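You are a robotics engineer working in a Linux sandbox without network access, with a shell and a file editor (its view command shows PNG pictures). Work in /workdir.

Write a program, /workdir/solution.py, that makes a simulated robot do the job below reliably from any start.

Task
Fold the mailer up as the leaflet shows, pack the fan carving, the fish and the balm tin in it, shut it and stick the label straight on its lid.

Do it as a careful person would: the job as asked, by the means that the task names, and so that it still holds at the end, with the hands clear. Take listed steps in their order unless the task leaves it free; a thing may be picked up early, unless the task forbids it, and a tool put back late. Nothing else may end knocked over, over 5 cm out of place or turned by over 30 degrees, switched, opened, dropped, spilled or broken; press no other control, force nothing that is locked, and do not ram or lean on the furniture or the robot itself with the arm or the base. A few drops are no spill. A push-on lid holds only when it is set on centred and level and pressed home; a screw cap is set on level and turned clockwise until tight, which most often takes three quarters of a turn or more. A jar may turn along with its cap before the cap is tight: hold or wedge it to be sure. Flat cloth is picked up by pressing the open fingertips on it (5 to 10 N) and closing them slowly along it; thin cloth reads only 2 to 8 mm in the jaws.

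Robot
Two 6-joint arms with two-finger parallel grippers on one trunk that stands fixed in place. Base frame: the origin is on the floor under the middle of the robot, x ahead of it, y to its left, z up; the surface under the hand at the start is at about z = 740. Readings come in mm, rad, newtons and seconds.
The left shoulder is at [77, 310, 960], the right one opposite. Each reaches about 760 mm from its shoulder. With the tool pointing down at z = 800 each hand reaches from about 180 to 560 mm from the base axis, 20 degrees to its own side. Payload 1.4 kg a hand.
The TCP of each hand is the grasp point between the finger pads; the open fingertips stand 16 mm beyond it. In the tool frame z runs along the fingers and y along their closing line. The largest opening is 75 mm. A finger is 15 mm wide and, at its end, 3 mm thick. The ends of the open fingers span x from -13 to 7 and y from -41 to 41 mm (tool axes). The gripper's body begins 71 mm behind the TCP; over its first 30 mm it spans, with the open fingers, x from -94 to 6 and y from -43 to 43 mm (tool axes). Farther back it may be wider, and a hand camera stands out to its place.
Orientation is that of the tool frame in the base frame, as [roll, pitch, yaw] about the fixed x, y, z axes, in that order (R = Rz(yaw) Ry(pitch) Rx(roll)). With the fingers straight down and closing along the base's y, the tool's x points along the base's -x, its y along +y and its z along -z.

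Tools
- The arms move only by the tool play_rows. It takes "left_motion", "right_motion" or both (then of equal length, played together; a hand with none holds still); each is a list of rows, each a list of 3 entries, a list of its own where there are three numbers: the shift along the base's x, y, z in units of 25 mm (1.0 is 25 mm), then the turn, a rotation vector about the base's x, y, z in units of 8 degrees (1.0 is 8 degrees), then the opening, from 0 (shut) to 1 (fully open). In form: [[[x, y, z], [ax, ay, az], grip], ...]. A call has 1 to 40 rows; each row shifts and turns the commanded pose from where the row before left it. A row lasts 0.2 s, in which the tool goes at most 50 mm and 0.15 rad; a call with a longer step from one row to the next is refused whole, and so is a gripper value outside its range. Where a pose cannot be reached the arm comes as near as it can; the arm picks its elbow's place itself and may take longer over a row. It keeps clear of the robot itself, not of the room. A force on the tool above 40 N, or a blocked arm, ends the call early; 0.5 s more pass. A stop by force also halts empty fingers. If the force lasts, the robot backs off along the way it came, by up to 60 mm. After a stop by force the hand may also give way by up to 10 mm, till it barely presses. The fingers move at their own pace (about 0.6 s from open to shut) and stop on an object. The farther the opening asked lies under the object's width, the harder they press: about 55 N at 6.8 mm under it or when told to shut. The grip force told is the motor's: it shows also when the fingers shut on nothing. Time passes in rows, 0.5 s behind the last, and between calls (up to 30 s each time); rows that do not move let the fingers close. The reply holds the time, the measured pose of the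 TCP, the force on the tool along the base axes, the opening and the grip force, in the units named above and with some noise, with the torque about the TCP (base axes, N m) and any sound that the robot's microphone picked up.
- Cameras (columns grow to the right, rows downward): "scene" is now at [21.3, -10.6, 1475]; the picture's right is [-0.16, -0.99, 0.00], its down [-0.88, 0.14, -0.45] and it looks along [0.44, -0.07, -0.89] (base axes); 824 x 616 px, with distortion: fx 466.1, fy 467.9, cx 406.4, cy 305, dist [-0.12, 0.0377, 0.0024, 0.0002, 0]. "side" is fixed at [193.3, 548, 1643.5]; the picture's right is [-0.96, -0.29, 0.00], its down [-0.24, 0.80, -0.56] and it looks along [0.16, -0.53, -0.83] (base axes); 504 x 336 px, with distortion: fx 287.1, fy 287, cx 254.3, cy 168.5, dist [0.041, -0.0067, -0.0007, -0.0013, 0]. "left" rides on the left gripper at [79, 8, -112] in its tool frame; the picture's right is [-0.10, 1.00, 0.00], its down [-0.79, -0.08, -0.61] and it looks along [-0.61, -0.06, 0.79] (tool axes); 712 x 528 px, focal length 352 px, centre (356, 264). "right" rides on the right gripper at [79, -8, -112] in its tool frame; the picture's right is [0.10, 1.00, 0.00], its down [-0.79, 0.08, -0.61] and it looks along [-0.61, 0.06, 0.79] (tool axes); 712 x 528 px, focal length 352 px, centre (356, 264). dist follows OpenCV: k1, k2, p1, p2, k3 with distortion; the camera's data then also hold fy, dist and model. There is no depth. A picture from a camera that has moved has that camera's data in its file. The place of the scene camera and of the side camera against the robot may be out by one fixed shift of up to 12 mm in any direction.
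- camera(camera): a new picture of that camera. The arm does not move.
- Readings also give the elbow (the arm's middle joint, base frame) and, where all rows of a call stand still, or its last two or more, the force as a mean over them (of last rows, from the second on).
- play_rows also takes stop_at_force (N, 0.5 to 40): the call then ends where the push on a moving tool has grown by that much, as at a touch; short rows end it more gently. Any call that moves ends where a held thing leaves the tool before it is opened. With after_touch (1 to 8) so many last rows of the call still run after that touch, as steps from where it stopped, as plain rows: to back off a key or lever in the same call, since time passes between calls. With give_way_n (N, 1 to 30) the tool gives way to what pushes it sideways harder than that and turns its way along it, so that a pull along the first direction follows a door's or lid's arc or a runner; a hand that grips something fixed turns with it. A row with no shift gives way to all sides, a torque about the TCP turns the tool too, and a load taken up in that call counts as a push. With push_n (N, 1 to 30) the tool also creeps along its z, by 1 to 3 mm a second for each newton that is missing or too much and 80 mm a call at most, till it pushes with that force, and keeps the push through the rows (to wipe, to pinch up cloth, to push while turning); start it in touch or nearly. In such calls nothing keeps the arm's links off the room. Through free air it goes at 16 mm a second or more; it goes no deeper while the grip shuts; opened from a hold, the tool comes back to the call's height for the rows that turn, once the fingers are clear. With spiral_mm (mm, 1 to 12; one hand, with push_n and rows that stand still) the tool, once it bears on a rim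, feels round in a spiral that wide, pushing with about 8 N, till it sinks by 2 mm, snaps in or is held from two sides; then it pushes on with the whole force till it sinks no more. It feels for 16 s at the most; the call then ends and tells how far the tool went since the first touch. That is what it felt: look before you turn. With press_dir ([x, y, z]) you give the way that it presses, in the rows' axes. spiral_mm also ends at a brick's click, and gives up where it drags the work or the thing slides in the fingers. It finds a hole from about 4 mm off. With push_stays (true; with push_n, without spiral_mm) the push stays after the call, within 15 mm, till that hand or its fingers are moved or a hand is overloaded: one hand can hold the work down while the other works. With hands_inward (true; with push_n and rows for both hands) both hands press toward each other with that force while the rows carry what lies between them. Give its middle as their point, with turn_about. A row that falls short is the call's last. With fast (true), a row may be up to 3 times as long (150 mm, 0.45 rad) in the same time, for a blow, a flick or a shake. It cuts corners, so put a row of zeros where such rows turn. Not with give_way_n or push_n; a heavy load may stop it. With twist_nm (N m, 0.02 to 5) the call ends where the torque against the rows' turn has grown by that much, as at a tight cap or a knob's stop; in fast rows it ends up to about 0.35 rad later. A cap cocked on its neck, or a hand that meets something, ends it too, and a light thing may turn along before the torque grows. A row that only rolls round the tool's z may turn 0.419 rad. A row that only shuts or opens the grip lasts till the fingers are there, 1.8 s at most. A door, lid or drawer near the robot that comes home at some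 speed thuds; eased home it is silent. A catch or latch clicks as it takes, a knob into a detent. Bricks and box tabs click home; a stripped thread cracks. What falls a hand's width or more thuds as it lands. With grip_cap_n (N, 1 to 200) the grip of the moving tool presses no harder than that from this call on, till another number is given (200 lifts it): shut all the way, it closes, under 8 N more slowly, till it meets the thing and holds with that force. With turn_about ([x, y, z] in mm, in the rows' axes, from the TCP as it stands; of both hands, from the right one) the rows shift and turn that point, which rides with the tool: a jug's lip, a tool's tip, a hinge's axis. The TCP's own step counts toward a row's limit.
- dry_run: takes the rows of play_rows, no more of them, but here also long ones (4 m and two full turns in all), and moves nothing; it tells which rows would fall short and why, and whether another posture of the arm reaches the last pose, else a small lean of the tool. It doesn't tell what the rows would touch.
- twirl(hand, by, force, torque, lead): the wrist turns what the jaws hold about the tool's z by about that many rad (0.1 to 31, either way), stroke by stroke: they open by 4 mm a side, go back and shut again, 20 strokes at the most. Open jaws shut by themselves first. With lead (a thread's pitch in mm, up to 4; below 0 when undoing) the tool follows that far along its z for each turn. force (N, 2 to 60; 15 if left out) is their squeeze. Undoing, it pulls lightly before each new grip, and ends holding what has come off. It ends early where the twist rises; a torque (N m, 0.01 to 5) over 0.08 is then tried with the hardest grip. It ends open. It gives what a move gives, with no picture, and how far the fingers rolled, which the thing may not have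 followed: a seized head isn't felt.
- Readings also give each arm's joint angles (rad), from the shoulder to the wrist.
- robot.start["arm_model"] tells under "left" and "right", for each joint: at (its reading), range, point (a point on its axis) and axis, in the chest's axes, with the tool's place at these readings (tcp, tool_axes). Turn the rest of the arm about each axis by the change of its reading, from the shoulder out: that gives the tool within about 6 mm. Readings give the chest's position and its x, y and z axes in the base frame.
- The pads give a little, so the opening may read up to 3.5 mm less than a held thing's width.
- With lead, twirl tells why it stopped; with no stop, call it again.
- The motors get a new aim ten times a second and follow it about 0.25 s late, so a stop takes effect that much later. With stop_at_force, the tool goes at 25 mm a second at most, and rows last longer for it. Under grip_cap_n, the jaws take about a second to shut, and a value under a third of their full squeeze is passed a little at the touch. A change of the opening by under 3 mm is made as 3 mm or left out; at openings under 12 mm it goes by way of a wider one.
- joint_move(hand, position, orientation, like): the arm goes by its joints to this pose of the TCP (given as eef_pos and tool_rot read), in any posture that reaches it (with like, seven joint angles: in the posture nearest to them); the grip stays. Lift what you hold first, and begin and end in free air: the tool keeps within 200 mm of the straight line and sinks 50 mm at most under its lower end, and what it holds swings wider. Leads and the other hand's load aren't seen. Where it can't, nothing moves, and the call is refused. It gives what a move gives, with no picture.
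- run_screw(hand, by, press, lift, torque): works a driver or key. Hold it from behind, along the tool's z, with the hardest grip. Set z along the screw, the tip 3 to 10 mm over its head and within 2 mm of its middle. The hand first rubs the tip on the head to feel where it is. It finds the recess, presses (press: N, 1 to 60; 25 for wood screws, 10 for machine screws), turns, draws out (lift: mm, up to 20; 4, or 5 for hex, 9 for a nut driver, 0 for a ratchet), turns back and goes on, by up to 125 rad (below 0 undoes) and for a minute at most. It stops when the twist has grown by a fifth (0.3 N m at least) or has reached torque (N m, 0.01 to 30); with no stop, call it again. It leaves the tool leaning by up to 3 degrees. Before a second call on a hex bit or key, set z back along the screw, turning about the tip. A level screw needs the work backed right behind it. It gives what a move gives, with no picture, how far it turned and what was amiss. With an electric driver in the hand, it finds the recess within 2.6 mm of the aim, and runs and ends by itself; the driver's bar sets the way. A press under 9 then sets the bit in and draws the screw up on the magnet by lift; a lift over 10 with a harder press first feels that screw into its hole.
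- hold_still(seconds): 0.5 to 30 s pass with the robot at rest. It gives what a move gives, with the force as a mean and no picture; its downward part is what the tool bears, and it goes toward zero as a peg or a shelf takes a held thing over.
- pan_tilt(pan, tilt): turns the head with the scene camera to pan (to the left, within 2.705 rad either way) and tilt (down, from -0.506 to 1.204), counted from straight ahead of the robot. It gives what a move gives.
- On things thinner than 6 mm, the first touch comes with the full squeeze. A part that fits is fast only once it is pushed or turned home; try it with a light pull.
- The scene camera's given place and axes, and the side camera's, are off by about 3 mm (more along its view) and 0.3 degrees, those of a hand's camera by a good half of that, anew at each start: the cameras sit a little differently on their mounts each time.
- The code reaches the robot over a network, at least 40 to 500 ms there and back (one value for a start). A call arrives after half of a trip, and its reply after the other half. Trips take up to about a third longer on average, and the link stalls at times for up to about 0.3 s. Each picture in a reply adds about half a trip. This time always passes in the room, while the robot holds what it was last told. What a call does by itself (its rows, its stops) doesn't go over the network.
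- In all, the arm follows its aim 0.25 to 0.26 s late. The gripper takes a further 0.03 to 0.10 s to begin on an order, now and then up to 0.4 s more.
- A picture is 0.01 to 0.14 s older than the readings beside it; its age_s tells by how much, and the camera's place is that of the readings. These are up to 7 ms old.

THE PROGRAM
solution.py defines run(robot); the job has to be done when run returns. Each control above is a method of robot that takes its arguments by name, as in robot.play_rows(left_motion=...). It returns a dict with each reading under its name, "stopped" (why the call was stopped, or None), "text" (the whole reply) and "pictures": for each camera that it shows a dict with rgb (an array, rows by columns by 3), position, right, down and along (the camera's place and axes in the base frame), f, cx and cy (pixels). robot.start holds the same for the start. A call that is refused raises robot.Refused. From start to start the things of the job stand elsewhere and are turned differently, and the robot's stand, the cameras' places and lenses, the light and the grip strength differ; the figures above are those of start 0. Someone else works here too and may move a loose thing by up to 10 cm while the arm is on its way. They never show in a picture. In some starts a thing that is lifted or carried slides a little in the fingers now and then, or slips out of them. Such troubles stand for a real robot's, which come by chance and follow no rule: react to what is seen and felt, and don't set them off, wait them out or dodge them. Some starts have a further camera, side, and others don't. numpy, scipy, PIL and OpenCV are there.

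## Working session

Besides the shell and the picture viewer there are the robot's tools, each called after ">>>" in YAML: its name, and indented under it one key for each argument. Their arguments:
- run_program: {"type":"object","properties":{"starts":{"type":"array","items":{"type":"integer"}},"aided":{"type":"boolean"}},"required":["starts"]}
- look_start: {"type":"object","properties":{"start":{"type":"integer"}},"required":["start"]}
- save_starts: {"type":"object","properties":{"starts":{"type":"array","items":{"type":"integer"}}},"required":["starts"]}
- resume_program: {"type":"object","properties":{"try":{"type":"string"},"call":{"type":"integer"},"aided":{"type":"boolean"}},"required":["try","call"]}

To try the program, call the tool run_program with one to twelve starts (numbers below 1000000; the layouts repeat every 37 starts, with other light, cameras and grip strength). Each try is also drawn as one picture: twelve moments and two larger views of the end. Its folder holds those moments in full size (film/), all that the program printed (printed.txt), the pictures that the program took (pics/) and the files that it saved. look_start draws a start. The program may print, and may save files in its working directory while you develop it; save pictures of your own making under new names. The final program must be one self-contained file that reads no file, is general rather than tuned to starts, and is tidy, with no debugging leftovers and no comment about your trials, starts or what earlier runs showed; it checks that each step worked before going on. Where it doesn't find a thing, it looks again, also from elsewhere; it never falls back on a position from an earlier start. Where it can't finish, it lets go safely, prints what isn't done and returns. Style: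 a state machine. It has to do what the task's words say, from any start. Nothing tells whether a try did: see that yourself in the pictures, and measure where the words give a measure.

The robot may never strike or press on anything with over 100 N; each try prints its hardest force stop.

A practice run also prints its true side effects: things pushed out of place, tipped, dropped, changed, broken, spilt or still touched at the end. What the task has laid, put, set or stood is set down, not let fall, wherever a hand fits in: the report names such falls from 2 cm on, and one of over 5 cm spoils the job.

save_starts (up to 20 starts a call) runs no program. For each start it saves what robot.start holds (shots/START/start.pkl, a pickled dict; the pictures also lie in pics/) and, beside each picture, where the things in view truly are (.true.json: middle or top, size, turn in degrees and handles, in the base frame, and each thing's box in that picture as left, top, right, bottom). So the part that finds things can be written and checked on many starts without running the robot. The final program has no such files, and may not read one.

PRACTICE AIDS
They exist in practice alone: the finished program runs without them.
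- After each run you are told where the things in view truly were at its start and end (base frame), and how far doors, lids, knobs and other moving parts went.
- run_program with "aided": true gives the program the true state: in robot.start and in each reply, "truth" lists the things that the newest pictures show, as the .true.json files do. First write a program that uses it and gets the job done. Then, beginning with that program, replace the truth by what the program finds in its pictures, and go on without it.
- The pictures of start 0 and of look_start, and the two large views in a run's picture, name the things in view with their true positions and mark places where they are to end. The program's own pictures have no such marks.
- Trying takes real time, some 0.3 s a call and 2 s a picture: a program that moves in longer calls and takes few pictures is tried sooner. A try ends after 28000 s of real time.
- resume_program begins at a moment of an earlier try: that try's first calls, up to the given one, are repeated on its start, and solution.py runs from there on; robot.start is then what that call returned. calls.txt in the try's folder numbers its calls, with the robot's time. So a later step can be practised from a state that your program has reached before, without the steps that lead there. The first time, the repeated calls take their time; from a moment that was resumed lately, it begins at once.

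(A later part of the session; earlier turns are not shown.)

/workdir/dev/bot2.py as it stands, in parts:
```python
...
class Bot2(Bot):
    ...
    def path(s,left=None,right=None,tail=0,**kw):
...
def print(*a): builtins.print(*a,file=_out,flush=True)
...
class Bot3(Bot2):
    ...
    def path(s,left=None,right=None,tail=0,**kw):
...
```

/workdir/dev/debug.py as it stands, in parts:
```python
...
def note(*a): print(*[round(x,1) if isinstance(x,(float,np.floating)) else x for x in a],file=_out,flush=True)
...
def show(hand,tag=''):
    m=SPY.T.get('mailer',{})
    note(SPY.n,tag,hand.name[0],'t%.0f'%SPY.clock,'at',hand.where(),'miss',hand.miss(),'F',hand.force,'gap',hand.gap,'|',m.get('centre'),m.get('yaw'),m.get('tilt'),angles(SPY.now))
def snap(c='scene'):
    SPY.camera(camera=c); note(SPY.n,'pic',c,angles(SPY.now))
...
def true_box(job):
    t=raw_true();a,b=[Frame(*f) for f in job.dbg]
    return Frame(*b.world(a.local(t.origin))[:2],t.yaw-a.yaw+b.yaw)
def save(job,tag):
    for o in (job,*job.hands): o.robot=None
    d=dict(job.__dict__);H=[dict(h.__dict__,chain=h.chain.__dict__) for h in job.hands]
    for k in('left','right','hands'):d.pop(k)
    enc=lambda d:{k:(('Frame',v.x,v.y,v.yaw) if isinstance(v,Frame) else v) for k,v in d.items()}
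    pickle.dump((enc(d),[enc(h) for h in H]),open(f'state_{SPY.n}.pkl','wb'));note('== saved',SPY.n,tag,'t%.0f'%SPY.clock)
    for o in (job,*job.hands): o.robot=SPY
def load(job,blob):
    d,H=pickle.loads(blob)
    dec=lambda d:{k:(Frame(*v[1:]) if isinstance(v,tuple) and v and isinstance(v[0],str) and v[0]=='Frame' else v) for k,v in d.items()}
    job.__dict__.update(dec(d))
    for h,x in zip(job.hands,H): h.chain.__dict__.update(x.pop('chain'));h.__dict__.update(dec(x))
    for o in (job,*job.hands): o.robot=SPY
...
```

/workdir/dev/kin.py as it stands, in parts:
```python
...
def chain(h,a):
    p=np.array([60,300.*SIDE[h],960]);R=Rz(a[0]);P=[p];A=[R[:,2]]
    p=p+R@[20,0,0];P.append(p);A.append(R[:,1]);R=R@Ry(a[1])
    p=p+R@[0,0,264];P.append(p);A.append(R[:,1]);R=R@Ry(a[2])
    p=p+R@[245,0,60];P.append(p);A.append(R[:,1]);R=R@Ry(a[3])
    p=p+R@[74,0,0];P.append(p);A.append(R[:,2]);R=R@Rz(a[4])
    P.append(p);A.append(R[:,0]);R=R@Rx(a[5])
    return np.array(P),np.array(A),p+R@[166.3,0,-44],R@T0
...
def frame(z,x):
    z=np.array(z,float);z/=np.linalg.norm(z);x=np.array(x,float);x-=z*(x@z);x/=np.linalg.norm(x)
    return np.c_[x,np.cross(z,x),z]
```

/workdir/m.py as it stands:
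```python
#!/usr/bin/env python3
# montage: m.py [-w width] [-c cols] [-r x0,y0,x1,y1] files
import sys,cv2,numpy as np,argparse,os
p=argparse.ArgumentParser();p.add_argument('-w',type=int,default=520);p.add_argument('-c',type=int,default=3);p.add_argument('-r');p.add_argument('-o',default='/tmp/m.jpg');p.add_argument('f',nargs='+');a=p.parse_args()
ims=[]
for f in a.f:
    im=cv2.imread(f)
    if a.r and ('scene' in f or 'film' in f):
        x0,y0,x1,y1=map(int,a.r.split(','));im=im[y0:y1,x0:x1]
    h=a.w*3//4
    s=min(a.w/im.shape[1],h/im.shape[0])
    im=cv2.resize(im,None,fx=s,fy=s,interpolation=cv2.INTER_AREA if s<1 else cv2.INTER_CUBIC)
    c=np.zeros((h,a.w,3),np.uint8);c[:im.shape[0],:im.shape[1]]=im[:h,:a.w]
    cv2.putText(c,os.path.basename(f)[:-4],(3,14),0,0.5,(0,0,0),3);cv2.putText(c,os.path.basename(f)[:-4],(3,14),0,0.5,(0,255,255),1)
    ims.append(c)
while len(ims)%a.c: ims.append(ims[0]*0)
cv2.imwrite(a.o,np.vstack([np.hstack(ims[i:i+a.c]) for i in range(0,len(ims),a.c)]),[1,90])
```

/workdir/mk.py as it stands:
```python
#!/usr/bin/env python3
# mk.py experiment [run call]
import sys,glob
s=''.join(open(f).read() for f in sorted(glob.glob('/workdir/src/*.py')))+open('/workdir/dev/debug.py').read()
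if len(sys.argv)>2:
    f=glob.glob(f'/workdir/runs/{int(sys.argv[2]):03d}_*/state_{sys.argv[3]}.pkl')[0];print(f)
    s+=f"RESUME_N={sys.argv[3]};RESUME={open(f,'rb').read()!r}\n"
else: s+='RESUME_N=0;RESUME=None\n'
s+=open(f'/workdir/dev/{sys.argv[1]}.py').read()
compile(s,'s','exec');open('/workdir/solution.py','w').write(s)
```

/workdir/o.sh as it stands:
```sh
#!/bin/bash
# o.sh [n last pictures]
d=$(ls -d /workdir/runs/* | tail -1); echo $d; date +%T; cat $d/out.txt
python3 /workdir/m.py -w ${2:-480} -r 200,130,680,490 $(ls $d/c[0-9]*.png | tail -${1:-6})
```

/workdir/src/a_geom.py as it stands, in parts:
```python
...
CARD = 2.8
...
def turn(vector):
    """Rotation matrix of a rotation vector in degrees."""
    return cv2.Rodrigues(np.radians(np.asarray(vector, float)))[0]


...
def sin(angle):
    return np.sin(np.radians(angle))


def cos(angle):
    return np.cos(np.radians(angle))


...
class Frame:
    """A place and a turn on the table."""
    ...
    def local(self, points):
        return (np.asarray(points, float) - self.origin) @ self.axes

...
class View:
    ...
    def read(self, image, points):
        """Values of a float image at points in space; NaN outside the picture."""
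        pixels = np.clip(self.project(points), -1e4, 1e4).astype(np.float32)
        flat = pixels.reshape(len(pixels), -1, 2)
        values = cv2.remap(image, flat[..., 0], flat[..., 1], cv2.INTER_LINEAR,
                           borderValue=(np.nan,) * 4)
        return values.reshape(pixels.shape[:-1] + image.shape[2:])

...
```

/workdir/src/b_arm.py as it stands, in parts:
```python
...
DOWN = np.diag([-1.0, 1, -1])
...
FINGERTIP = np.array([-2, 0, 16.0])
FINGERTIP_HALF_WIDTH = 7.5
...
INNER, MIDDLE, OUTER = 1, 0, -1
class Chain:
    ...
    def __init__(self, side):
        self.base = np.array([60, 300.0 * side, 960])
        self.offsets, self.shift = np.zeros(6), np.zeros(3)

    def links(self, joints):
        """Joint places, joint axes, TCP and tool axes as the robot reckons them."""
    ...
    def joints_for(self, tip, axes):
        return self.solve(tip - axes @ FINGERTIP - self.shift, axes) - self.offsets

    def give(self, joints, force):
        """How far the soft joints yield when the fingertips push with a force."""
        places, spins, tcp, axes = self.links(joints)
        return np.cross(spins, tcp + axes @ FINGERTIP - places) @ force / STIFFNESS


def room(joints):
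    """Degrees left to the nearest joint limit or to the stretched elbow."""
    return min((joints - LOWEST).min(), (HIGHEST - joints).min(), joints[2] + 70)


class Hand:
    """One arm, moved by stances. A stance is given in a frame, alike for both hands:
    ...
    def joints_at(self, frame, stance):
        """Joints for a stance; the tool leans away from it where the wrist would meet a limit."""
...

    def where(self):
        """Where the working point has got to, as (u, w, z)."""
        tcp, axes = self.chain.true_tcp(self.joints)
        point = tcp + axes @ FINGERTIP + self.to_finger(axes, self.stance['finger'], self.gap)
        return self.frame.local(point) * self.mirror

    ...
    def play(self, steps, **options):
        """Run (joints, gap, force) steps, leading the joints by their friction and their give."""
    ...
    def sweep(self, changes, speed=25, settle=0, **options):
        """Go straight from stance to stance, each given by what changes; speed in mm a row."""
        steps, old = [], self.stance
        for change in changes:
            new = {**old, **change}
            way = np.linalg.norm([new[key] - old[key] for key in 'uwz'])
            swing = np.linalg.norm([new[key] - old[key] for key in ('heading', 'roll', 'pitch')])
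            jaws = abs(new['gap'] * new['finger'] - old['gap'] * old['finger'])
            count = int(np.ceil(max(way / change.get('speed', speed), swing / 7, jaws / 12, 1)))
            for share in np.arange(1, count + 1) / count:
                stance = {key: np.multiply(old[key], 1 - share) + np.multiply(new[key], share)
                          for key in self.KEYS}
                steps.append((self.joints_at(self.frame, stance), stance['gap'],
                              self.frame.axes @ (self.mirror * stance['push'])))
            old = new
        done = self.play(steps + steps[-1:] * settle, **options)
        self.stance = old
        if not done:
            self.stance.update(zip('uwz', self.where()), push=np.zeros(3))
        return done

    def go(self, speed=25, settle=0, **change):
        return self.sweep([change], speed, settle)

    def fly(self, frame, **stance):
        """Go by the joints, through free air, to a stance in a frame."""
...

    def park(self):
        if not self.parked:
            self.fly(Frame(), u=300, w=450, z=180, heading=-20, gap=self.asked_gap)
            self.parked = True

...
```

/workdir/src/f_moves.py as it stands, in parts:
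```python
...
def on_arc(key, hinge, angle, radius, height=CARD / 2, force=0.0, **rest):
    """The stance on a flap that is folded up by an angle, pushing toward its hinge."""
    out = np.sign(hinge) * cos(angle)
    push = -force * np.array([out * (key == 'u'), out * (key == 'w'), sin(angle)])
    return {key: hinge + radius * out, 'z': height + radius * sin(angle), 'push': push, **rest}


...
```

>>> resume_program:
  try: "013_start28"
  call: 42
  aided: true

```text
start 28: the program ran to its end; ended at 182 s after 120 calls; force stops 2, the hardest at 54 N; side effects: parcel is still touched; picture: runs/019_start28/film.png
truly, at the start (base frame, mm): mailer middle [341.0, -122.0, 741.0], turned -86.0 degrees; fan carving middle [563.0, 209.0, 757.0], turned -92.0 degrees; mailer inside top [345.0, -122.0, 743.0], turned -86.0 degrees; fish middle [483.0, 213.0, 757.0], turned -92.0 degrees; balm tin middle [403.0, 215.0, 757.0], turned -92.0 degrees; label middle [462.0, -435.0, 815.0], turned -90.0 degrees; mailer front wall middle [243.0, -130.0, 741.0], turned to 0.0 degrees (shut 90.0, open 0.0); mailer back wall middle [439.0, -115.0, 741.0], turned to -0.0 degrees (shut 90.0, open 0.0); mailer right outer wall middle [351.0, -257.0, 741.0], turned to 0.0 degrees (shut 90.0, open 0.0); mailer left outer wall middle [331.0, 12.0, 741.0], turned to 0.0 degrees (shut 90.0, open 0.0); yellow duster middle [308.0, 366.0, 758.0], its own corners [[218.0, 404.0, 741.0], [199.0, 359.0, 741.0], [398.0, 365.0, 741.0], [348.0, 435.0, 743.0]], 31% lying open; mailer right front ear middle [253.0, -252.0, 741.0], turned to -0.0 degrees (shut 90.0, open 0.0); mailer left front ear middle [235.0, -7.0, 741.0], turned to -0.0 degrees (shut 90.0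, open 0.0); mailer right back ear middle [446.0, -238.0, 741.0], turned to 0.0 degrees (shut 90.0, open 0.0); mailer left back ear middle [428.0, 7.0, 741.0], turned to 0.0 degrees (shut 90.0, open 0.0); mailer right wall top middle [354.0, -297.0, 741.0], turned to 0.0 degrees (shut 90.0, open 0.0)
truly, at the end (base frame, mm): mailer middle [367.0, -115.0, 741.0], turned -82.0 degrees; fan carving middle [563.0, 209.0, 757.0], turned -92.0 degrees; mailer inside top [371.0, -114.0, 743.0], turned -82.0 degrees; fish middle [483.0, 213.0, 757.0], turned -92.0 degrees; balm tin middle [403.0, 215.0, 757.0], turned -92.0 degrees; label middle [462.0, -435.0, 815.0], turned -90.0 degrees; mailer front wall middle [270.0, -129.0, 742.0], turned to 0.0 degrees (shut 90.0, open 0.0); mailer right front ear middle [289.0, -250.0, 742.0], turned to 0.1 degrees (shut 90.0, open 0.0); mailer back wall middle [464.0, -101.0, 741.0], turned to -0.0 degrees (shut 90.0, open 0.0); mailer left outer wall middle [348.0, 19.0, 742.0], turned to 0.0 degrees (shut 90.0, open 0.0); mailer left back ear middle [445.0, 20.0, 747.0], turned to 11.5 degrees (shut 90.0, open 0.0); mailer left front ear middle [254.0, -8.0, 742.0], turned to 0.0 degrees (shut 90.0, open 0.0); mailer left wall top middle [342.0, 58.0, 742.0], turned to -0.0 degrees (shut 90.0, open 0.0); mailer right outer wall middle [387.0, -248.0, 742.0], turned to 0.0 degrees (shut 90.0, open 0.0); mailer right back ear middle [480.0, -221.0, 748.0], turned to 14.3 degrees (shut 90.0, open 0.0); mailer right wall top middle [392.0, -288.0, 742.0], turned to 0.0 degrees (shut 90.0, open 0.0)
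truly, parts that move: mailer front wall turns from 90 (shut) to 0 (open) degrees: 0 at the start, 0 to 0.9 on the way, 0 at the end; mailer back wall turns from 90 (shut) to 0 (open) degrees: -0 at the start, -0 to -0 on the way, -0 at the end; mailer right outer wall turns from 90 (shut) to 0 (open) degrees: 0 at the start, 0 to 0 on the way, 0 at the end; mailer left outer wall turns from 90 (shut) to 0 (open) degrees: 0 at the start, 0 to 0 on the way, 0 at the end; mailer right front ear turns from 90 (shut) to 0 (open) degrees: -0 at the start, -0 to 0.1 on the way, 0.1 at the end; mailer left front ear turns from 90 (shut) to 0 (open) degrees: -0 at the start, -0 to -0 on the way, 0 at the end; mailer right back ear turns from 90 (shut) to 0 (open) degrees: 0 at the start, 0 to 40.8 on the way, 14.3 at the end; mailer left back ear turns from 90 (shut) to 0 (open) degrees: 0 at the start, 0 to 11.8 on the way, 11.5 at the end
```

View /workdir/start0/pics/000_scene.png

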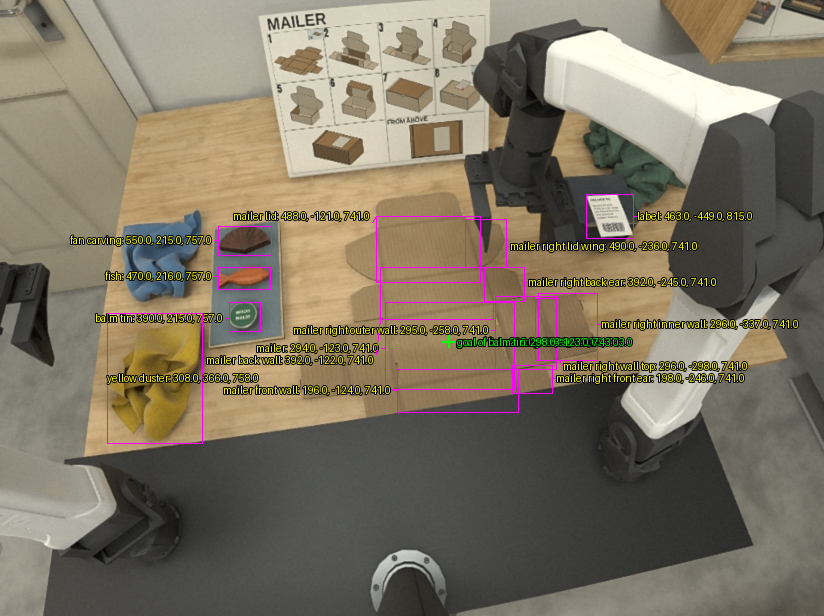

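```bash
cd /workdir && ./o.sh 6
```

```text
/workdir/runs/019_start28
09:42:14
48 hold l t73 at [87.4 31.9  1.6] miss [-2.6  1.9 -0.9] F [-5.6  4.7 12. ] gap 59.6 | [341.0, -123.0, 742.0] -86.0 0 
58 lift 2.0 r t82 at [ 86.4 150.5  13.8] miss [-1.6 -0.6 -0.7] F [ 0.3 -4.3 -3.3] gap 45.5 | [341.0, -123.0, 742.0] -86.0 0 Rbe=10
60 ear45 r t85 at [ 86.1 138.1  41.2] miss [-1.9  2.5 -1.5] F [ 0.7 -3.9 -1.7] gap 45.1 | [341.0, -123.0, 742.0] -86.0 0 Rbe=41
62 ear165 r t88 at [85.4 55.4 12.9] miss [-2.6  0.8 -1.5] F [-3.  -1.3  2.2] gap 19.6 | [341.0, -123.0, 742.0] -86.0 0 Rbe=14
64 ear done r t90 at [93.8 42.4 70.6] miss [5.8 2.4 0.6] F [ 1.1 -0.9 -1.8] gap 19.6 | [341.0, -123.0, 742.0] -86.0 0 Rbe=14
65 pic scene Rbe=14
73 hold r t98 at [85.7 29.7  5.6] miss [-4.3 -0.3  0.8] F [-4.8 -0.9  9.2] gap 59.6 | [341.0, -122.0, 742.0] -86.0 0 Rbe=14
83 lift -0.4 l t108 at [ 86.5 148.1  11.9] miss [-1.5 -3.1 -0.2] F [-2.9  4.1 -1.8] gap 44.8 | [341.0, -122.0, 742.0] -86.0 0 Lbe=11 Rbe=14
85 ear45 l t110 at [ 86.7 131.7  37.4] miss [-1.3 -4.  -2.8] F [-5.6  3.9  1. ] gap 44.8 | [341.0, -122.0, 742.0] -86.0 0 Lbe=12 Rbe=14
87 ear165 l t114 at [88.2 54.6 14.4] miss [ 0.2 -0.1  0. ] F [-6.   5.5  1.1] gap 20.0 | [341.0, -122.0, 742.0] -86.0 0 Lbe=12 Rbe=14
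89 ear done l t115 at [90.2 45.1 67.3] miss [ 2.2  5.1 -2.7] F [-5.2  5.9 -0.8] gap 20.0 | [341.0, -122.0, 742.0] -86.0 0 Rbe=14 Lbe=12
90 pic scene Rbe=14 Lbe=12
== saved 90 ears t115
100 hold r t122 at [-13.1  20.3   5.2] miss [-3.1  0.3  0.9] F [-0.8 -2.5 13.9] gap 59.2 | [341.0, -122.0, 741.0] -86.0 0 Lbe=12 Rbe=14
102 on ear l t124 at [99.6 96.3 24.1] miss [-1.9  1.3 -0.7] F [0.  0.  2.2] gap 40.0 | [341.0, -122.0, 741.0] -86.0 0 Lbe=12 Rbe=14
103 pic left Lbe=12 Rbe=14
105 grip l t126 at [100.2  95.5  22.7] miss [-1.3  0.5 -2. ] F [-0.4  1.5  0.9] gap 0.0 | [341.0, -122.0, 741.0] -86.0 0 Lbe=12 Rbe=14
107 20 l t128 at [84.3 98.2 31.5] miss [-6.6  3.2 -2.9] F [ 4.9 -4.1 -2.2] gap 0.0 | [341.0, -122.0, 741.0] -86.0 0 Lbe=12 Rbe=14
109 40 l t129 at [70.5 97.6 35.2] miss [-6.2  2.6 -5. ] F [ 2.4 -4.7 -1.7] gap 0.0 | [341.0, -122.0, 741.0] -86.0 0 Lbe=12 Rbe=14
111 58 l t131 at [59.7 97.2 37.6] miss [-2.6  2.2 -3.8] F [0.2 0.  1.4] gap 0.0 | [341.0, -122.0, 741.0] -86.0 0 Lbe=12 Rbe=14
112 pic scene Lbe=12 Rbe=14
114 25 l t133 at [89.1 94.9 35.8] miss [ 1.5 -0.1 -0.5] F [-1.9  3.6  2.3] gap 0.0 | [341.0, -122.0, 741.0] -86.0 0 Lbe=12 Rbe=14
120 moved l t144 at [88.3 94.9 36.4] miss [ 0.7 -0.1  0.1] F [-6.5  5.1  1.6] gap 0.0 | [341.0, -122.0, 741.0] -86.0 0 Lbe=12 Rbe=14
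-14.5 10.4 13.9
125 pic scene Lbe=12 Rbe=14
== saved 125 moved t147
133 hold l t154 at [27.5 22.6  2. ] miss [-2.5  2.6 -0.8] F [ 0.5 -0.6 13.4] gap 44.8 | [341.0, -122.0, 741.0] -86.0 0 Lbe=12 Rbe=14
  STOP 139 stopped in row 5 (right hand): the force on the tool passed its limit at 54 N (the readings are from after the stop); the commanded pose is now the measured one
143 lift 3.5 r t167 at [-114.    44.5   19. ] miss [18.8 -2.6 -0.2] F [ 0.2  0.9 -3.5] gap 71.8 | [351.0, -121.0, 741.0] -84.0 0 F=1 Lbe=12 Rbe=14
  STOP 147 stopped in row 5 (right hand): the force on the tool passed its limit at 52 N (the readings are from after the stop); the commanded pose is now the measured one
151 lift 2.8 r t174 at [-111.8   49.6   24. ] miss [21.  -1.8  5.3] F [-1.1  1.2 -3.9] gap 71.8 | [362.0, -118.0, 742.0] -82.0 0 Lbe=12 Rbe=14
159 lift 1.6 r t180 at [-112.    49.1   22.3] miss [20.8 -2.4  4.9] F [-0.6  0.1 -3.7] gap 71.8 | [367.0, -115.0, 741.0] -82.0 0 Lbe=12 Rbe=14
Traceback (most recent call last):
  File "solution.py", line 658, in run
    try: experiment(job)
         ~~~~~~~~~~^^^^^
  File "solution.py", line 688, in experiment
    lift_front_wall(R,true_box(job));snap()
    ~~~~~~~~~~~~~~~^^^^^^^^^^^^^^^^^
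  File "solution.py", line 512, in lift_front_wall
    lift_by_edge(hand, 'u', -HALF_DEPTH, WALL, 45)
    ~~~~~~~~~~~~^^^^^^^^^^^^^^^^^^^^^^^^^^^^^^^^^^
  File "solution.py", line 482, in lift_by_edge
    table = feel_table(hand)
  File "solution.py", line 467, in feel_table
    hand.sweep([dict(z=8), dict(z=-4, speed=3)])
    ~~~~~~~~~~^^^^^^^^^^^^^^^^^^^^^^^^^^^^^^^^^^
  File "solution.py", line 273, in sweep
    done = self.play(steps + steps[-1:] * settle, **options)
  File "solution.py", line 249, in play
    raise Failed(f'the {self.name} hand would fall short: {shortfall}')
<run_path>.Failed: the right hand would fall short: row 1, 3, 5 (row 1: the arm would meet the robot's body; short by 8.0 mm and 0.017 rad; no clear posture reaches the last pose from here; it does with the tool turned by [-0.192, 0.157, 0.07] rad about the base axes)
```

View /workdir/runs/019_start28/film.png

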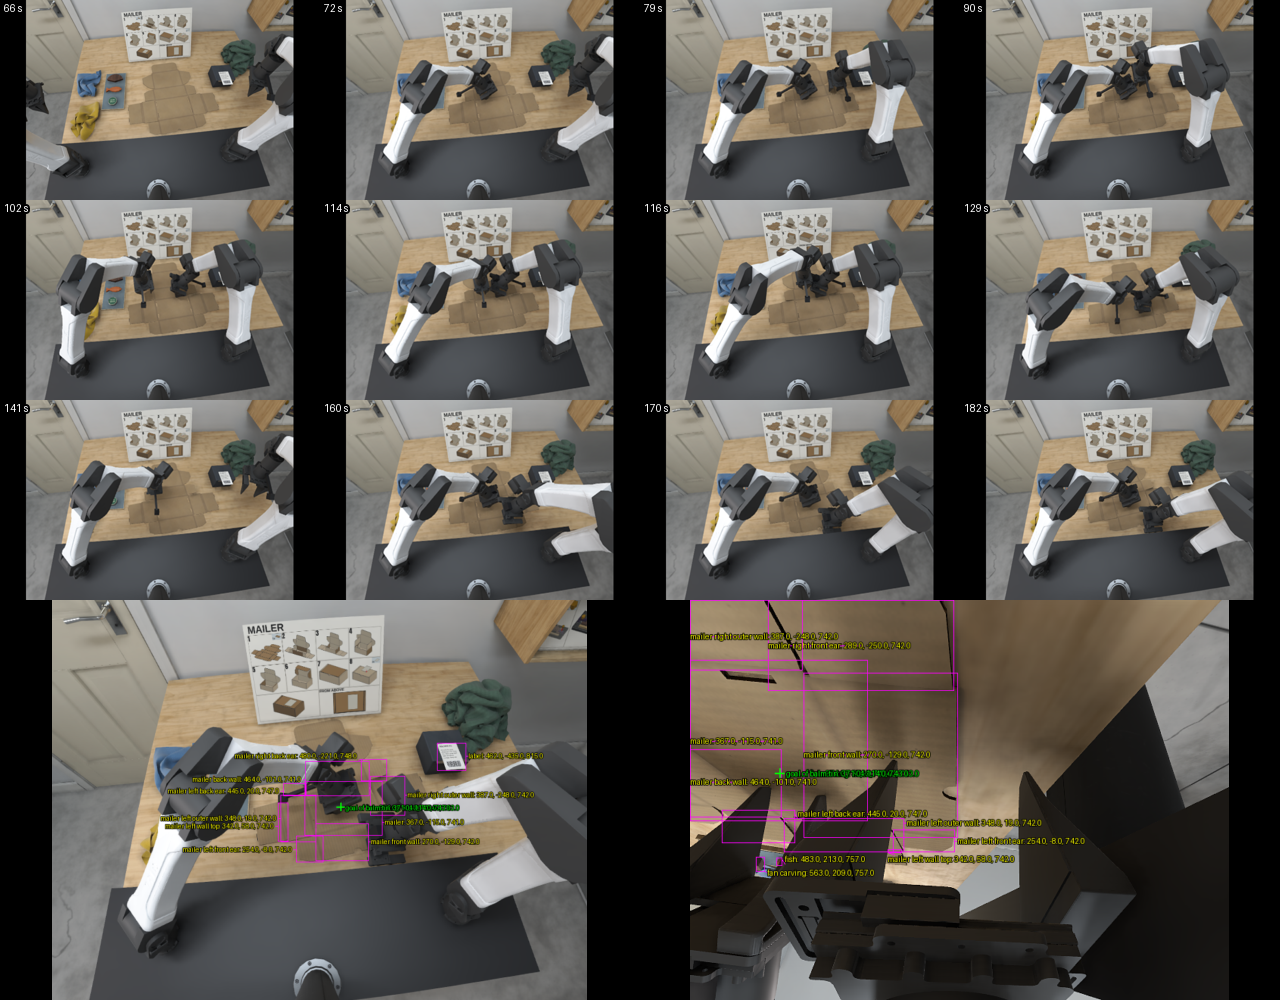

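```bash
cd /workdir && cat dev/reach.py && python3 - <<'E'
import re
s=open('src/b_arm.py').read()
s=s.replace("self.offsets, self.shift = np.zeros(6), np.zeros(3)\n","self.offsets, self.shift, self.tip = np.zeros(6), np.zeros(3), FINGERTIP.copy()\n")
s=s.replace("tip - axes @ FINGERTIP - self.shift","tip - axes @ self.tip - self.shift").replace("tcp + axes @ FINGERTIP - places","tcp + axes @ self.tip - places").replace("tcp + axes @ FINGERTIP + self.to_finger","tcp + axes @ self.chain.tip + self.to_finger")
s=s.replace('''    def park(self):
        if not self.parked''','''    def carry(self, frame, speed=12):
        """Keep the stance while its frame moves to another place."""
        old, new = [np.array([each.x, each.y, each.yaw]) for each in (self.frame, frame)]
        count = int(np.linalg.norm((new - old) * [1, 1, 3]) / speed) + 1
        frames = [Frame(*(old + (new - old) * share)) for share in np.arange(1, count + 1) / count]
        self.frame = frame
        return self.play([self.step(each, self.stance) for each in frames])

    def park(self):
        if not self.parked''')
s=s.replace('''                steps.append((self.joints_at(self.frame, stance), stance['gap'],
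                              self.frame.axes @ (self.mirror * stance['push'])))
''','''                steps.append(self.step(self.frame, stance))
''')
s=s.replace('''    def where(self):''','''    def step(self, frame, stance):
        return self.joints_at(frame, stance), stance['gap'], frame.axes @ (self.mirror * stance['push'])

    def where(self):''')
open('src/b_arm.py','w').write(s)
E
python3 - <<'E'
import sys; sys.path.insert(0,'/workdir/dev')
exec(open('/workdir/src/a_geom.py').read()+open('/workdir/src/b_arm.py').read())
import pickle
st=pickle.load(open('/workdir/shots/0/start.pkl','rb'))
h=Hand(None,'left',st)
np.set_printoptions(precision=0,suppress=True,linewidth=200)
def raw(X,D,**k):
    s={**Hand.PLAIN,**k}
    axes=(turn([0,0,-s['heading']])@turn([-s['roll'],0,0])@turn([0,-s['pitch'],0])@DOWN)
    return h.chain.joints_for(np.array([X,300-D,740+k.get('z',0)]),axes)
for X in (260,310,400,480):
  for roll,pitch in ((40,0),(40,15),(55,0),(55,15),(70,0),(70,15)):
    print(X,roll,pitch,np.array([room(raw(X,D,roll=roll,pitch=pitch)) for D in (-120,-60,0,60,120,180,250,320)]))
for X,D in ((200,150),(300,100),(400,100),(400,300),(480,200)):
    j=raw(X,D,pitch=5)
    C=np.array([h.chain.links(j+h.chain.give(j,f))[2]+h.chain.links(j+h.chain.give(j,f))[3]@FINGERTIP-h.chain.links(j)[2]-h.chain.links(j)[3]@FINGERTIP for f in np.eye(3)])
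    print(X,D,np.round(C,2).tolist())
E
```

```text
import pickle
for f in 'a_geom b_arm'.split(): exec(open(f'/workdir/src/{f}.py').read())
np.set_printoptions(precision=0,suppress=True,linewidth=200)
_s=pickle.load(open('/workdir/shots/0/start.pkl','rb'))
HR=Hand(None,'right',_s)
def raw(h,frame,st):
    axes = (frame.axes @ turn([0, 0, -h.side * st['heading']]) @ turn([-h.side * st['roll'], 0, 0]) @ turn([0, -st['pitch'], 0]) @ DOWN)
    point = frame.world(h.mirror * [st['u'], st['w'], st['z']])
    return h.chain.joints_for(point - h.to_finger(axes, st['finger'], st['gap']), axes)
def reach(X=335,**st):
    s=f'{st}'.replace("'",'').ljust(72);st={**Hand.PLAIN,**st}
    for D in (128,180,230,280,330,400,472):
        j=raw(HR,Frame(X,D-300),st);m=np.minimum(j-LOWEST,HIGHEST-j);m[2]=min(m[2],j[2]+70)
        s+=f' {D}:{m.min():4.0f}/{m.argmin()+1}'
    print(s)
260 40 0 [32. 42. 45. 37. 32. 30. 34. 42.]
260 40 15 [44. 43. 31. 21. 15. 14. 19. 29.]
260 55 0 [14. 26. 39. 38. 34. 30. 30. 36.]
260 55 15 [25. 39. 37. 30. 19. 13. 16. 19.]
260 70 0 [-5.  8. 20. 29. 21. 18. 25. 14.]
260 70 15 [  4.  18.  30.  22.  17.  10. -14. -12.]
310 40 0 [28. 39. 50. 49. 45. 43. 46. 53.]
310 40 15 [43. 47. 41. 32. 27. 26. 30. 39.]
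310 55 0 [10. 23. 36. 36. 33. 33. 37. 43.]
310 55 15 [24. 38. 34. 32. 29. 25. 27. 31.]
310 70 0 [-12.   2.  15.  27.  20.  18.  23.  29.]
310 70 15 [ 1. 16. 25. 19. 18. 23.  4.  2.]
400 40 0 [17. 29. 40. 49. 48. 49. 51. 53.]
400 40 15 [40. 46. 46. 47. 49. 49. 52. 59.]
400 55 0 [-5. 12. 26. 35. 33. 33. 36. 40.]
400 55 15 [20. 34. 32. 32. 34. 38. 45. 50.]
400 70 0 [-34. -15.   3.  21.  19.  18.  21.  27.]
400 70 15 [-10.  11.  21.  18.  18.  23.  29.  24.]
480 40 0 [-8. 13. 26. 36. 45. 48. 50. 47.]
480 40 15 [31. 45. 46. 47. 50. 53. 57. 61.]
480 55 0 [-18. -13.   9.  26.  33.  33.  35.  38.]
480 55 15 [ 7. 30. 32. 32. 34. 37. 43. 48.]
480 70 0 [-33. -28. -21.   3.  19.  18.  20.  25.]
480 70 15 [-21.  -0.  19.  17.  19.  23.  30.  37.]
200 150 [[2.38, -0.64, 0.01], [-0.64, 2.3, -0.18], [-0.0, -0.19, 0.15]]
300 100 [[2.77, -0.38, 0.12], [-0.39, 1.94, -0.11], [0.11, -0.12, 0.22]]
400 100 [[2.77, -0.23, 0.22], [-0.24, 2.02, -0.11], [0.21, -0.11, 0.41]]
400 300 [[2.5, -0.28, 0.18], [-0.29, 2.41, -0.31], [0.17, -0.32, 0.67]]
480 200 [[2.61, -0.19, 0.27], [-0.19, 2.3, -0.2], [0.25, -0.21, 0.7]]
```

```bash
cd /workdir && python3 - <<'E'
import pickle
exec(open('/workdir/src/a_geom.py').read()+open('/workdir/src/b_arm.py').read()+open('/workdir/src/f_moves.py').read())
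np.set_printoptions(precision=2,suppress=True,linewidth=200)
log={n:r for n,k,r in pickle.load(open('runs/019_start28/log.pkl','rb'))}
d,H=pickle.load(open('runs/019_start28/state_90.pkl','rb'))
for i,name,n,a,tb,f in ((0,'left',85,45,-0.4,7),(0,'left',83,12.5,-0.4,8),(1,'right',60,45,2,7),(1,'right',58,12.5,2,8)):
    h=Hand(None,name,log[n]);h.chain.__dict__.update(H[i]['chain'])
    fr=Frame(*H[i]['frame'][1:])
    st={**Hand.PLAIN,**dict(u=88,roll=6,pitch=15,gap=45,finger=OUTER),**on_arc('w',95,a,57.5,tb,f)}
    j,g,F=h.step(fr,st)
    print(name,n,'F',F,'give',h.chain.give(j,F),'meas-nom',h.joints-j, 'moment',log[n][name+'_moment'],log[n][name+'_wrist_force'])
    P,S,tcp,ax=h.chain.links(h.joints)
    tau=np.cross(S,tcp-P)@h.force/1000+S@np.array(log[n][name+'_moment'])
    print('   tau',tau)
E
sed -n 80,86p runs/019_start28/calls.txt | cut -c1-400
```

```text
left 85 F [ 0.33 -4.94 -4.95] give [-0.27  0.27  0.01 -1.38 -1.56 -0.54] meas-nom [-0.27  0.44 -0.09 -0.51 -0.4  -0.41] moment [0.11, 0.02, 0.0] [-5.6, 3.9, 1.0]
   tau [-0.3   0.77  2.2   1.72 -0.04  0.21]
left 83 F [ 0.53 -7.79 -1.73] give [-0.43 -0.05 -0.22 -2.4  -2.75 -0.92] meas-nom [-0.31  0.16 -0.27  0.11 -0.24 -0.05] moment [0.06, -0.07, -0.05] [-2.9, 4.1, -1.8]
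   tau [0.57 1.67 2.18 1.18 0.35 0.26]
right 60 F [-0.33  4.94 -4.95] give [0.31 0.29 0.15 0.16 2.   0.5 ] meas-nom [-0.01  0.55 -0.54  0.92 -0.7  -0.67] moment [-0.04, -0.04, 0.02] [0.7, -3.9, -1.7]
   tau [-1.47  0.54  0.28 -0.04 -0.73 -0.21]
right 58 F [-0.53  7.79 -1.73] give [0.49 0.1  0.05 0.03 3.55 0.9 ] meas-nom [ 0.11  0.27 -0.34  0.63 -0.09 -0.05] moment [-0.09, -0.08, 0.02] [0.3, -4.3, -3.3]
   tau [-1.59  1.12  0.66  0.03 -0.87 -0.26]
80 104.5 s dry_run
81 106.3 s play_rows
82 106.4 s dry_run
83 108.3 s play_rows
84 108.5 s dry_run
85 110.5 s play_rows
86 110.6 s dry_run
```

```bash
cd /workdir && cat > src/f_moves.py <<'E'


# ---------------------------------------------------------------- folding moves

HALF_DEPTH = 61.5
WALL = 73.0
EAR_HINGE, EAR = 95.0, 57.5
SIDE_HINGE, SIDE_EDGE, ROLL_HINGE = 98.2, 250.0, 175.0
NO_PUSH = (0, 0, 0)


def press_down(hand, force=22, height=CARD):
    """Set the fingertips on what lies under them and leave them pressing."""
    hand.sweep([dict(z=height + 9), dict(z=height - 1, speed=4), dict(push=(0, 0, 3 - force))])


def feel_table(hand):
    """Lower the working point on the table, and give the height at which it touches."""
    hand.sweep([dict(z=7), dict(z=-1, speed=3), dict(push=(0, 0, -5))])
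    return hand.where()[2]


def on_arc(key, hinge, angle, radius, height=CARD / 2, force=0.0, **rest):
    """The stance on a flap that is folded up by an angle, pushing toward its hinge."""
    out = np.sign(hinge) * cos(angle)
    push = -force * np.array([out * (key == 'u'), out * (key == 'w'), sin(angle)])
    return {key: hinge + radius * out, 'z': height + radius * sin(angle), 'push': push, **rest}


def nudge_up(hand, key, hinge, length, angle=14, force=10):
    """Raise a flat flap a little by the friction of a fingertip against its edge; it stays so."""
    out = np.sign(hinge)
    hand.go(**{key: hinge + out * (length + 7)}, z=14, push=NO_PUSH)
    table = feel_table(hand)
    show(hand, 'table %.1f' % table)
    sideways = np.array([key == 'u', key == 'w', 0]) * -out * force
    hand.sweep([{key: hinge + out * (length + 7 * (1 - share)), 'z': table, 'push': sideways * share - [0, 0, 4]}
                for share in np.linspace(0, 1, 6)])
    show(hand, 'at edge')
    hand.sweep([on_arc(key, hinge, a, length, table, force) for a in np.linspace(0, angle, 6)])
    show(hand, 'nudged')
    hand.sweep([on_arc(key, hinge, angle, length + 8, table)])
    show(hand, 'released')
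    return table


def under_edge(key, hinge, length, angle, roll, depth, table):
    """The stance whose leaning pad bears a raised flap's edge, so far from the fingertip."""
    return {key: hinge + np.sign(hinge) * (length * cos(angle) - depth * sin(abs(roll))), 'roll': roll,
            'z': table + length * sin(angle) - depth * cos(roll)}


def crease_back_ear(hand, box):
    """Fold a back ear over on the flat back wall, so far that it springs back to upright."""
    hand.fly(box, u=90, w=160, z=45, roll=5, pitch=5, gap=45, finger=OUTER)
    table = nudge_up(hand, 'w', EAR_HINGE, EAR)
    hand.sweep([dict(roll=42, z=8), dict(z=table + 1, speed=4), dict(w=EAR_HINGE + EAR - 11, speed=6)])
    show(hand, 'under')
    hand.sweep([under_edge('w', EAR_HINGE, EAR - 2, a, 42, d, table) for a, d in ((18, 15), (28, 16), (40, 17), (50, 17))], speed=8)
    show(hand, 'ear50')
    hand.sweep([on_arc('w', EAR_HINGE, a, 41, roll=r, gap=g) for a, r, g in
                ((75, 42, 45), (100, 40, 45), (125, 35, 35), (145, 30, 20), (160, 25, 20))], speed=10)
    show(hand, 'ear165')
    hand.go(z=75, w=45, roll=10)


def on_back_ear(wall, pitch, up=40, out=24):
    """The stance on a back ear, so far up its wall and out from it, with the wall at an angle."""
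    return dict(u=HALF_DEPTH + up * cos(wall) - out * sin(wall),
                z=CARD / 2 + up * sin(wall) + out * cos(wall) - FINGERTIP_HALF_WIDTH * sin(pitch), pitch=pitch)
E
cat > dev/x4.py <<'E'
def err(job,b):
    t=true_box(job);note('   box err',b.local(t.origin)[:2],t.yaw-b.yaw)
def level(hand):
    hand.sweep([dict(z=12),dict(z=1,speed=3),dict(push=(0,0,-4))]);show(hand,'touch')
    hand.chain.tip[2]+=hand.where()[2]-CARD
    hand.go(z=CARD-0.5,push=(0,0,-6));show(hand,'touch2')
def experiment(job):
    L,R=job.hands;box=job.box
    L.fly(box,u=50,w=0,z=45,heading=45,gap=74);level(L)
    b=Frame(300,box.y+10,-15);L.carry(b);show(L,'dragged');err(job,b)
    b=Frame(315,box.y,0);L.carry(b);show(L,'dragged');err(job,b)
    L.go(z=30,push=NO_PUSH);b=true_box(job)
    L.fly(b,u=90,w=20,z=30,heading=80,pitch=32,gap=60);press_down(L);show(L,'hold')
    crease_back_ear(R,true_box(job));show(R,'ear done');snap();err(job,b)
    L.sweep([dict(z=30,push=NO_PUSH),dict(u=0,w=-20)]);press_down(L);show(L,'hold')
    R.fly(true_box(job),u=0,w=150,z=100,roll=5,gap=45,finger=OUTER);R.go(w=258,z=40,gap=20)
    nudge_up(R,'w',SIDE_HINGE,SIDE_EDGE-SIDE_HINGE,9);R.go(z=100,w=200);snap()
    L.sweep([dict(z=30,push=NO_PUSH),dict(z=60,w=160)])
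    R.fly(true_box(job),u=90,w=20,z=80,heading=80,pitch=32,gap=60);level(R);press_down(R);show(R,'hold')
    crease_back_ear(L,true_box(job));show(L,'ear done');snap();err(job,b)
    save(job,'ears')
E
sed -i 's/h.chain.__dict__.update(x.pop(.chain.));/&/' dev/debug.py; ./mk.py x4 13 42
```

```text
/workdir/runs/013_start28/state_42.pkl
```

>>> resume_program:
  try: "013_start28"
  call: 42
  aided: true

```text
start 28: the program ran to its end; ended at 155 s after 89 calls; force stops 1, the hardest at 40 N; side effects: parcel back is still touched; picture: runs/020_start28/film.png
truly, at the start (base frame, mm): mailer middle [341.0, -122.0, 741.0], turned -86.0 degrees; fan carving middle [563.0, 209.0, 757.0], turned -92.0 degrees; mailer inside top [345.0, -122.0, 743.0], turned -86.0 degrees; fish middle [483.0, 213.0, 757.0], turned -92.0 degrees; balm tin middle [403.0, 215.0, 757.0], turned -92.0 degrees; label middle [462.0, -435.0, 815.0], turned -90.0 degrees; mailer front wall middle [243.0, -130.0, 741.0], turned to 0.0 degrees (shut 90.0, open 0.0); mailer back wall middle [439.0, -115.0, 741.0], turned to -0.0 degrees (shut 90.0, open 0.0); mailer right outer wall middle [351.0, -257.0, 741.0], turned to 0.0 degrees (shut 90.0, open 0.0); mailer left outer wall middle [331.0, 12.0, 741.0], turned to 0.0 degrees (shut 90.0, open 0.0); yellow duster middle [308.0, 366.0, 758.0], its own corners [[218.0, 404.0, 741.0], [199.0, 359.0, 741.0], [398.0, 365.0, 741.0], [348.0, 435.0, 743.0]], 31% lying open; mailer right front ear middle [253.0, -252.0, 741.0], turned to -0.0 degrees (shut 90.0, open 0.0); mailer left front ear middle [235.0, -7.0, 741.0], turned to -0.0 degrees (shut 90.0, open 0.0); mailer right back ear middle [446.0, -238.0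, 741.0], turned to 0.0 degrees (shut 90.0, open 0.0); mailer left back ear middle [428.0, 7.0, 741.0], turned to 0.0 degrees (shut 90.0, open 0.0); mailer right wall top middle [354.0, -297.0, 741.0], turned to 0.0 degrees (shut 90.0, open 0.0)
truly, at the end (base frame, mm): mailer middle [319.0, -122.0, 742.0], turned -87.0 degrees; fan carving middle [563.0, 209.0, 757.0], turned -92.0 degrees; mailer inside top [323.0, -122.0, 743.0], turned -87.0 degrees; fish middle [483.0, 213.0, 757.0], turned -92.0 degrees; balm tin middle [403.0, 215.0, 757.0], turned -92.0 degrees; label middle [462.0, -435.0, 815.0], turned -90.0 degrees; mailer back wall middle [417.0, -117.0, 741.0], turned to -0.0 degrees (shut 90.0, open 0.0); mailer right back ear middle [423.0, -239.0, 742.0], turned to 0.1 degrees (shut 90.0, open 0.0); mailer lid middle [514.0, -111.0, 741.0], turned to 0.1 degrees (shut 90.0, open 0.0); mailer right outer wall middle [327.0, -257.0, 742.0], turned to 0.3 degrees (shut 90.0, open 0.0); mailer right lid wing middle [520.0, -225.0, 742.0], turned to 0.2 degrees (shut 90.0, open 0.0); mailer left back ear middle [409.0, 6.0, 742.0], turned to 0.1 degrees (shut 90.0, open 0.0); mailer left lid wing middle [507.0, 3.0, 742.0], turned to 0.2 degrees (shut 90.0, open 0.0); mailer right wall top middle [330.0, -297.0, 742.0], turned to 0.2 degrees (shut 90.0, open 0.0); mailer left outer wall middle [312.0, 13.0, 742.0], turned to 0.0 degrees (shut 90.0, open 0.0); mailer front wall middle [222.0, -128.0, 742.0], turned to 0.1 degrees (shut 90.0, open 0.0)
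truly, parts that move: mailer front wall turns from 90 (shut) to 0 (open) degrees: 0 at the start, 0 to 0.1 on the way, 0.1 at the end; mailer back wall turns from 90 (shut) to 0 (open) degrees: -0 at the start, -0 to -0 on the way, -0 at the end; mailer right outer wall turns from 90 (shut) to 0 (open) degrees: 0 at the start, 0 to 0.3 on the way, 0.3 at the end; mailer left outer wall turns from 90 (shut) to 0 (open) degrees: 0 at the start, 0 to 0.1 on the way, 0 at the end; mailer right front ear turns from 90 (shut) to 0 (open) degrees: -0 at the start, -0 to -0 on the way, 0 at the end; mailer left front ear turns from 90 (shut) to 0 (open) degrees: -0 at the start, -0 to -0 on the way, 0 at the end; mailer right back ear turns from 90 (shut) to 0 (open) degrees: 0 at the start, 0 to 10.6 on the way, 0.1 at the end; mailer left back ear turns from 90 (shut) to 0 (open) degrees: 0 at the start, 0 to 0.1 on the way, 0.1 at the end
```

```bash
cd /workdir && ./o.sh 3
```

```text
/workdir/runs/020_start28
09:48:41
46 touch l t73 at [22.3 36.2  1.9] miss [-27.7  36.2   0.9] F [ 0.9 -0.4 11.4] gap 74.4 | [341.0, -122.0, 741.0] -86.0 0 
48 touch2 l t74 at [22.3 35.9  3. ] miss [-27.7  35.9   0.7] F [-1.7  1.5  9. ] gap 74.4 | [341.0, -122.0, 741.0] -86.0 0 
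50 dragged l t76 at [45.9 16.9  5.8] miss [-4.1 16.9  3.5] F [ 5.3 -1.2  8.2] gap 74.0 | [318.0, -129.0, 741.0] -86.0 0 
   box err [30.6 -8.8] 18.8
52 dragged l t78 at [32.5 24.5  3.4] miss [-17.5  24.5   1.1] F [ 0.9 -2.3 11.4] gap 74.4 | [318.0, -129.0, 741.0] -86.0 0 
   box err [12.3 -6.4] 3.8
58 hold l t85 at [87.5 25.5 -0.2] miss [-2.5  5.5 -2. ] F [-6.3  6.3 29.1] gap 59.9 | [318.0, -129.0, 742.0] -86.0 0 
64 table 0.9 r t91 at [ 87.5 157.5   0.9] miss [-2.5 -2.   1.9] F [-1.8  0.4 14.9] gap 44.4 | [318.0, -129.0, 742.0] -86.0 0 
66 at edge r t93 at [ 87.9 151.8   2.4] miss [-2.1 -0.7  1.5] F [-4.8 -6.1  4.2] gap 45.1 | [318.0, -129.0, 742.0] -86.0 0 
68 nudged r t95 at [ 88.6 150.4  13.7] miss [-1.4 -0.4 -1.1] F [ 0.6 -6.7 -2.6] gap 45.1 | [318.0, -129.0, 742.0] -86.0 0 Rbe=10
70 released r t96 at [ 91.8 157.8  17.6] miss [ 1.8 -0.7  0.9] F [-1.6  0.  -2.2] gap 44.8 | [318.0, -129.0, 742.0] -86.0 0 
  STOP 72 stopped in row 11 (right hand): the force on the tool passed its limit at 40 N (the readings are from after the stop); the commanded pose is now the measured one
72 under r t99 at [ 93.2 159.8   4.3] miss [0. 0. 0.] F [ 0.5 -2.3  4.3] gap 44.4 | [318.0, -130.0, 742.0] -86.0 0 
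74 ear50 r t101 at [ 92.1 116.9  29.1] miss [-1.  -2.4 -1.7] F [ 2.8 -1.  -2.5] gap 44.8 | [320.0, -121.0, 741.0] -87.0 0 
76 ear165 r t104 at [90.6 53.3 14.4] miss [-2.6 -3.2 -1.1] F [0.2 0.1 2.2] gap 19.6 | [320.0, -121.0, 741.0] -87.0 0 
78 ear done r t105 at [96.9 39.3 74.8] miss [ 3.7 -5.7 -0.2] F [-0.2  0.1 -1.5] gap 19.6 | [320.0, -121.0, 741.0] -87.0 0 
79 pic scene 
   box err [2.9 7.5] -0.8
83 hold l t109 at [  4.2 -11.1   5.1] miss [4.2 8.9 3.3] F [-0.8  3.3  8.2] gap 59.9 | [320.0, -122.0, 741.0] -87.0 0 
91 table 1.2 r t116 at [ -3.7 255.3   1.2] miss [-3.7 -1.7  2.2] F [ 0.1 -0.5 21. ] gap 19.6 | [319.0, -124.0, 741.0] -87.0 0 
93 at edge r t118 at [ -3.6 251.2   3. ] miss [-3.6  1.2  1.8] F [  2.7 -10.2  10.7] gap 18.9 | [319.0, -124.0, 741.0] -87.0 0 
95 nudged r t120 at [ -3.4 228.7  23.9] miss [ -3.4 -19.5  -1.1] F [ 0.6 -0.2 -3.1] gap 19.6 | [319.0, -122.0, 741.0] -87.0 0 
97 released r t120 at [ -1.3 252.1  25.5] miss [-1.3 -4.  -0.7] F [-3.4  1.5  1.8] gap 19.6 | [319.0, -122.0, 741.0] -87.0 0 
100 pic scene 
106 touch r t131 at [83.7 17.1  4.1] miss [-6.3 -2.9  3.1] F [-4.7 -5.9 27.7] gap 58.8 | [319.0, -122.0, 742.0] -87.0 0 
108 touch2 r t132 at [84.4 17.   4.2] miss [-5.6 -3.   1.9] F [-2.  -1.5 13.9] gap 59.2 | [319.0, -122.0, 742.0] -87.0 0 
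110 hold r t134 at [82.1 18.4 -0.9] miss [-7.9 -1.6 -2.7] F [-5.2 -2.6 28.6] gap 58.8 | [319.0, -122.0, 742.0] -87.0 0 
116 table 17.3 l t140 at [ 98.5 148.   17.3] miss [  8.5 -11.5  18.3] F [-1.  0.  2.] gap 45.1 | [319.0, -122.0, 742.0] -87.0 0 
118 at edge l t142 at [101.1 120.9  40.1] miss [ 11.1 -31.6  22.7] F [-5.5  4.9  1. ] gap 45.1 | [319.0, -122.0, 742.0] -87.0 0 
120 nudged l t144 at [104.1 116.   55. ] miss [ 14.1 -34.8  23.8] F [-0.2  0.  -3. ] gap 45.1 | [319.0, -122.0, 742.0] -87.0 0 
122 released l t145 at [101.8 139.4  54.3] miss [ 11.8 -19.2  21.2] F [ 5.6 -4.3 -1.5] gap 45.1 | [319.0, -122.0, 742.0] -87.0 0 
124 under l t148 at [100.3 127.1  40.3] miss [ 10.3 -14.4  22. ] F [-4.9  2.2  1.7] gap 45.1 | [319.0, -122.0, 742.0] -87.0 0 
126 ear50 l t150 at [102.  104.3  69.4] miss [ 12.  -15.   22.2] F [ 0.9  0.6 -2.2] gap 45.1 | [319.0, -122.0, 742.0] -87.0 0 
128 ear165 l t153 at [101.4  39.4  39. ] miss [ 11.4 -17.1  23.6] F [-5.4  4.9  0.8] gap 20.4 | [319.0, -122.0, 742.0] -87.0 0 
130 ear done l t154 at [112.5  32.1  98.1] miss [ 22.5 -12.9  23.1] F [-0.7  6.6  2.2] gap 20.0 | [319.0, -122.0, 742.0] -87.0 0 
131 pic scene 
   box err [1.9 6.7] -0.8
== saved 131 ears t154
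```

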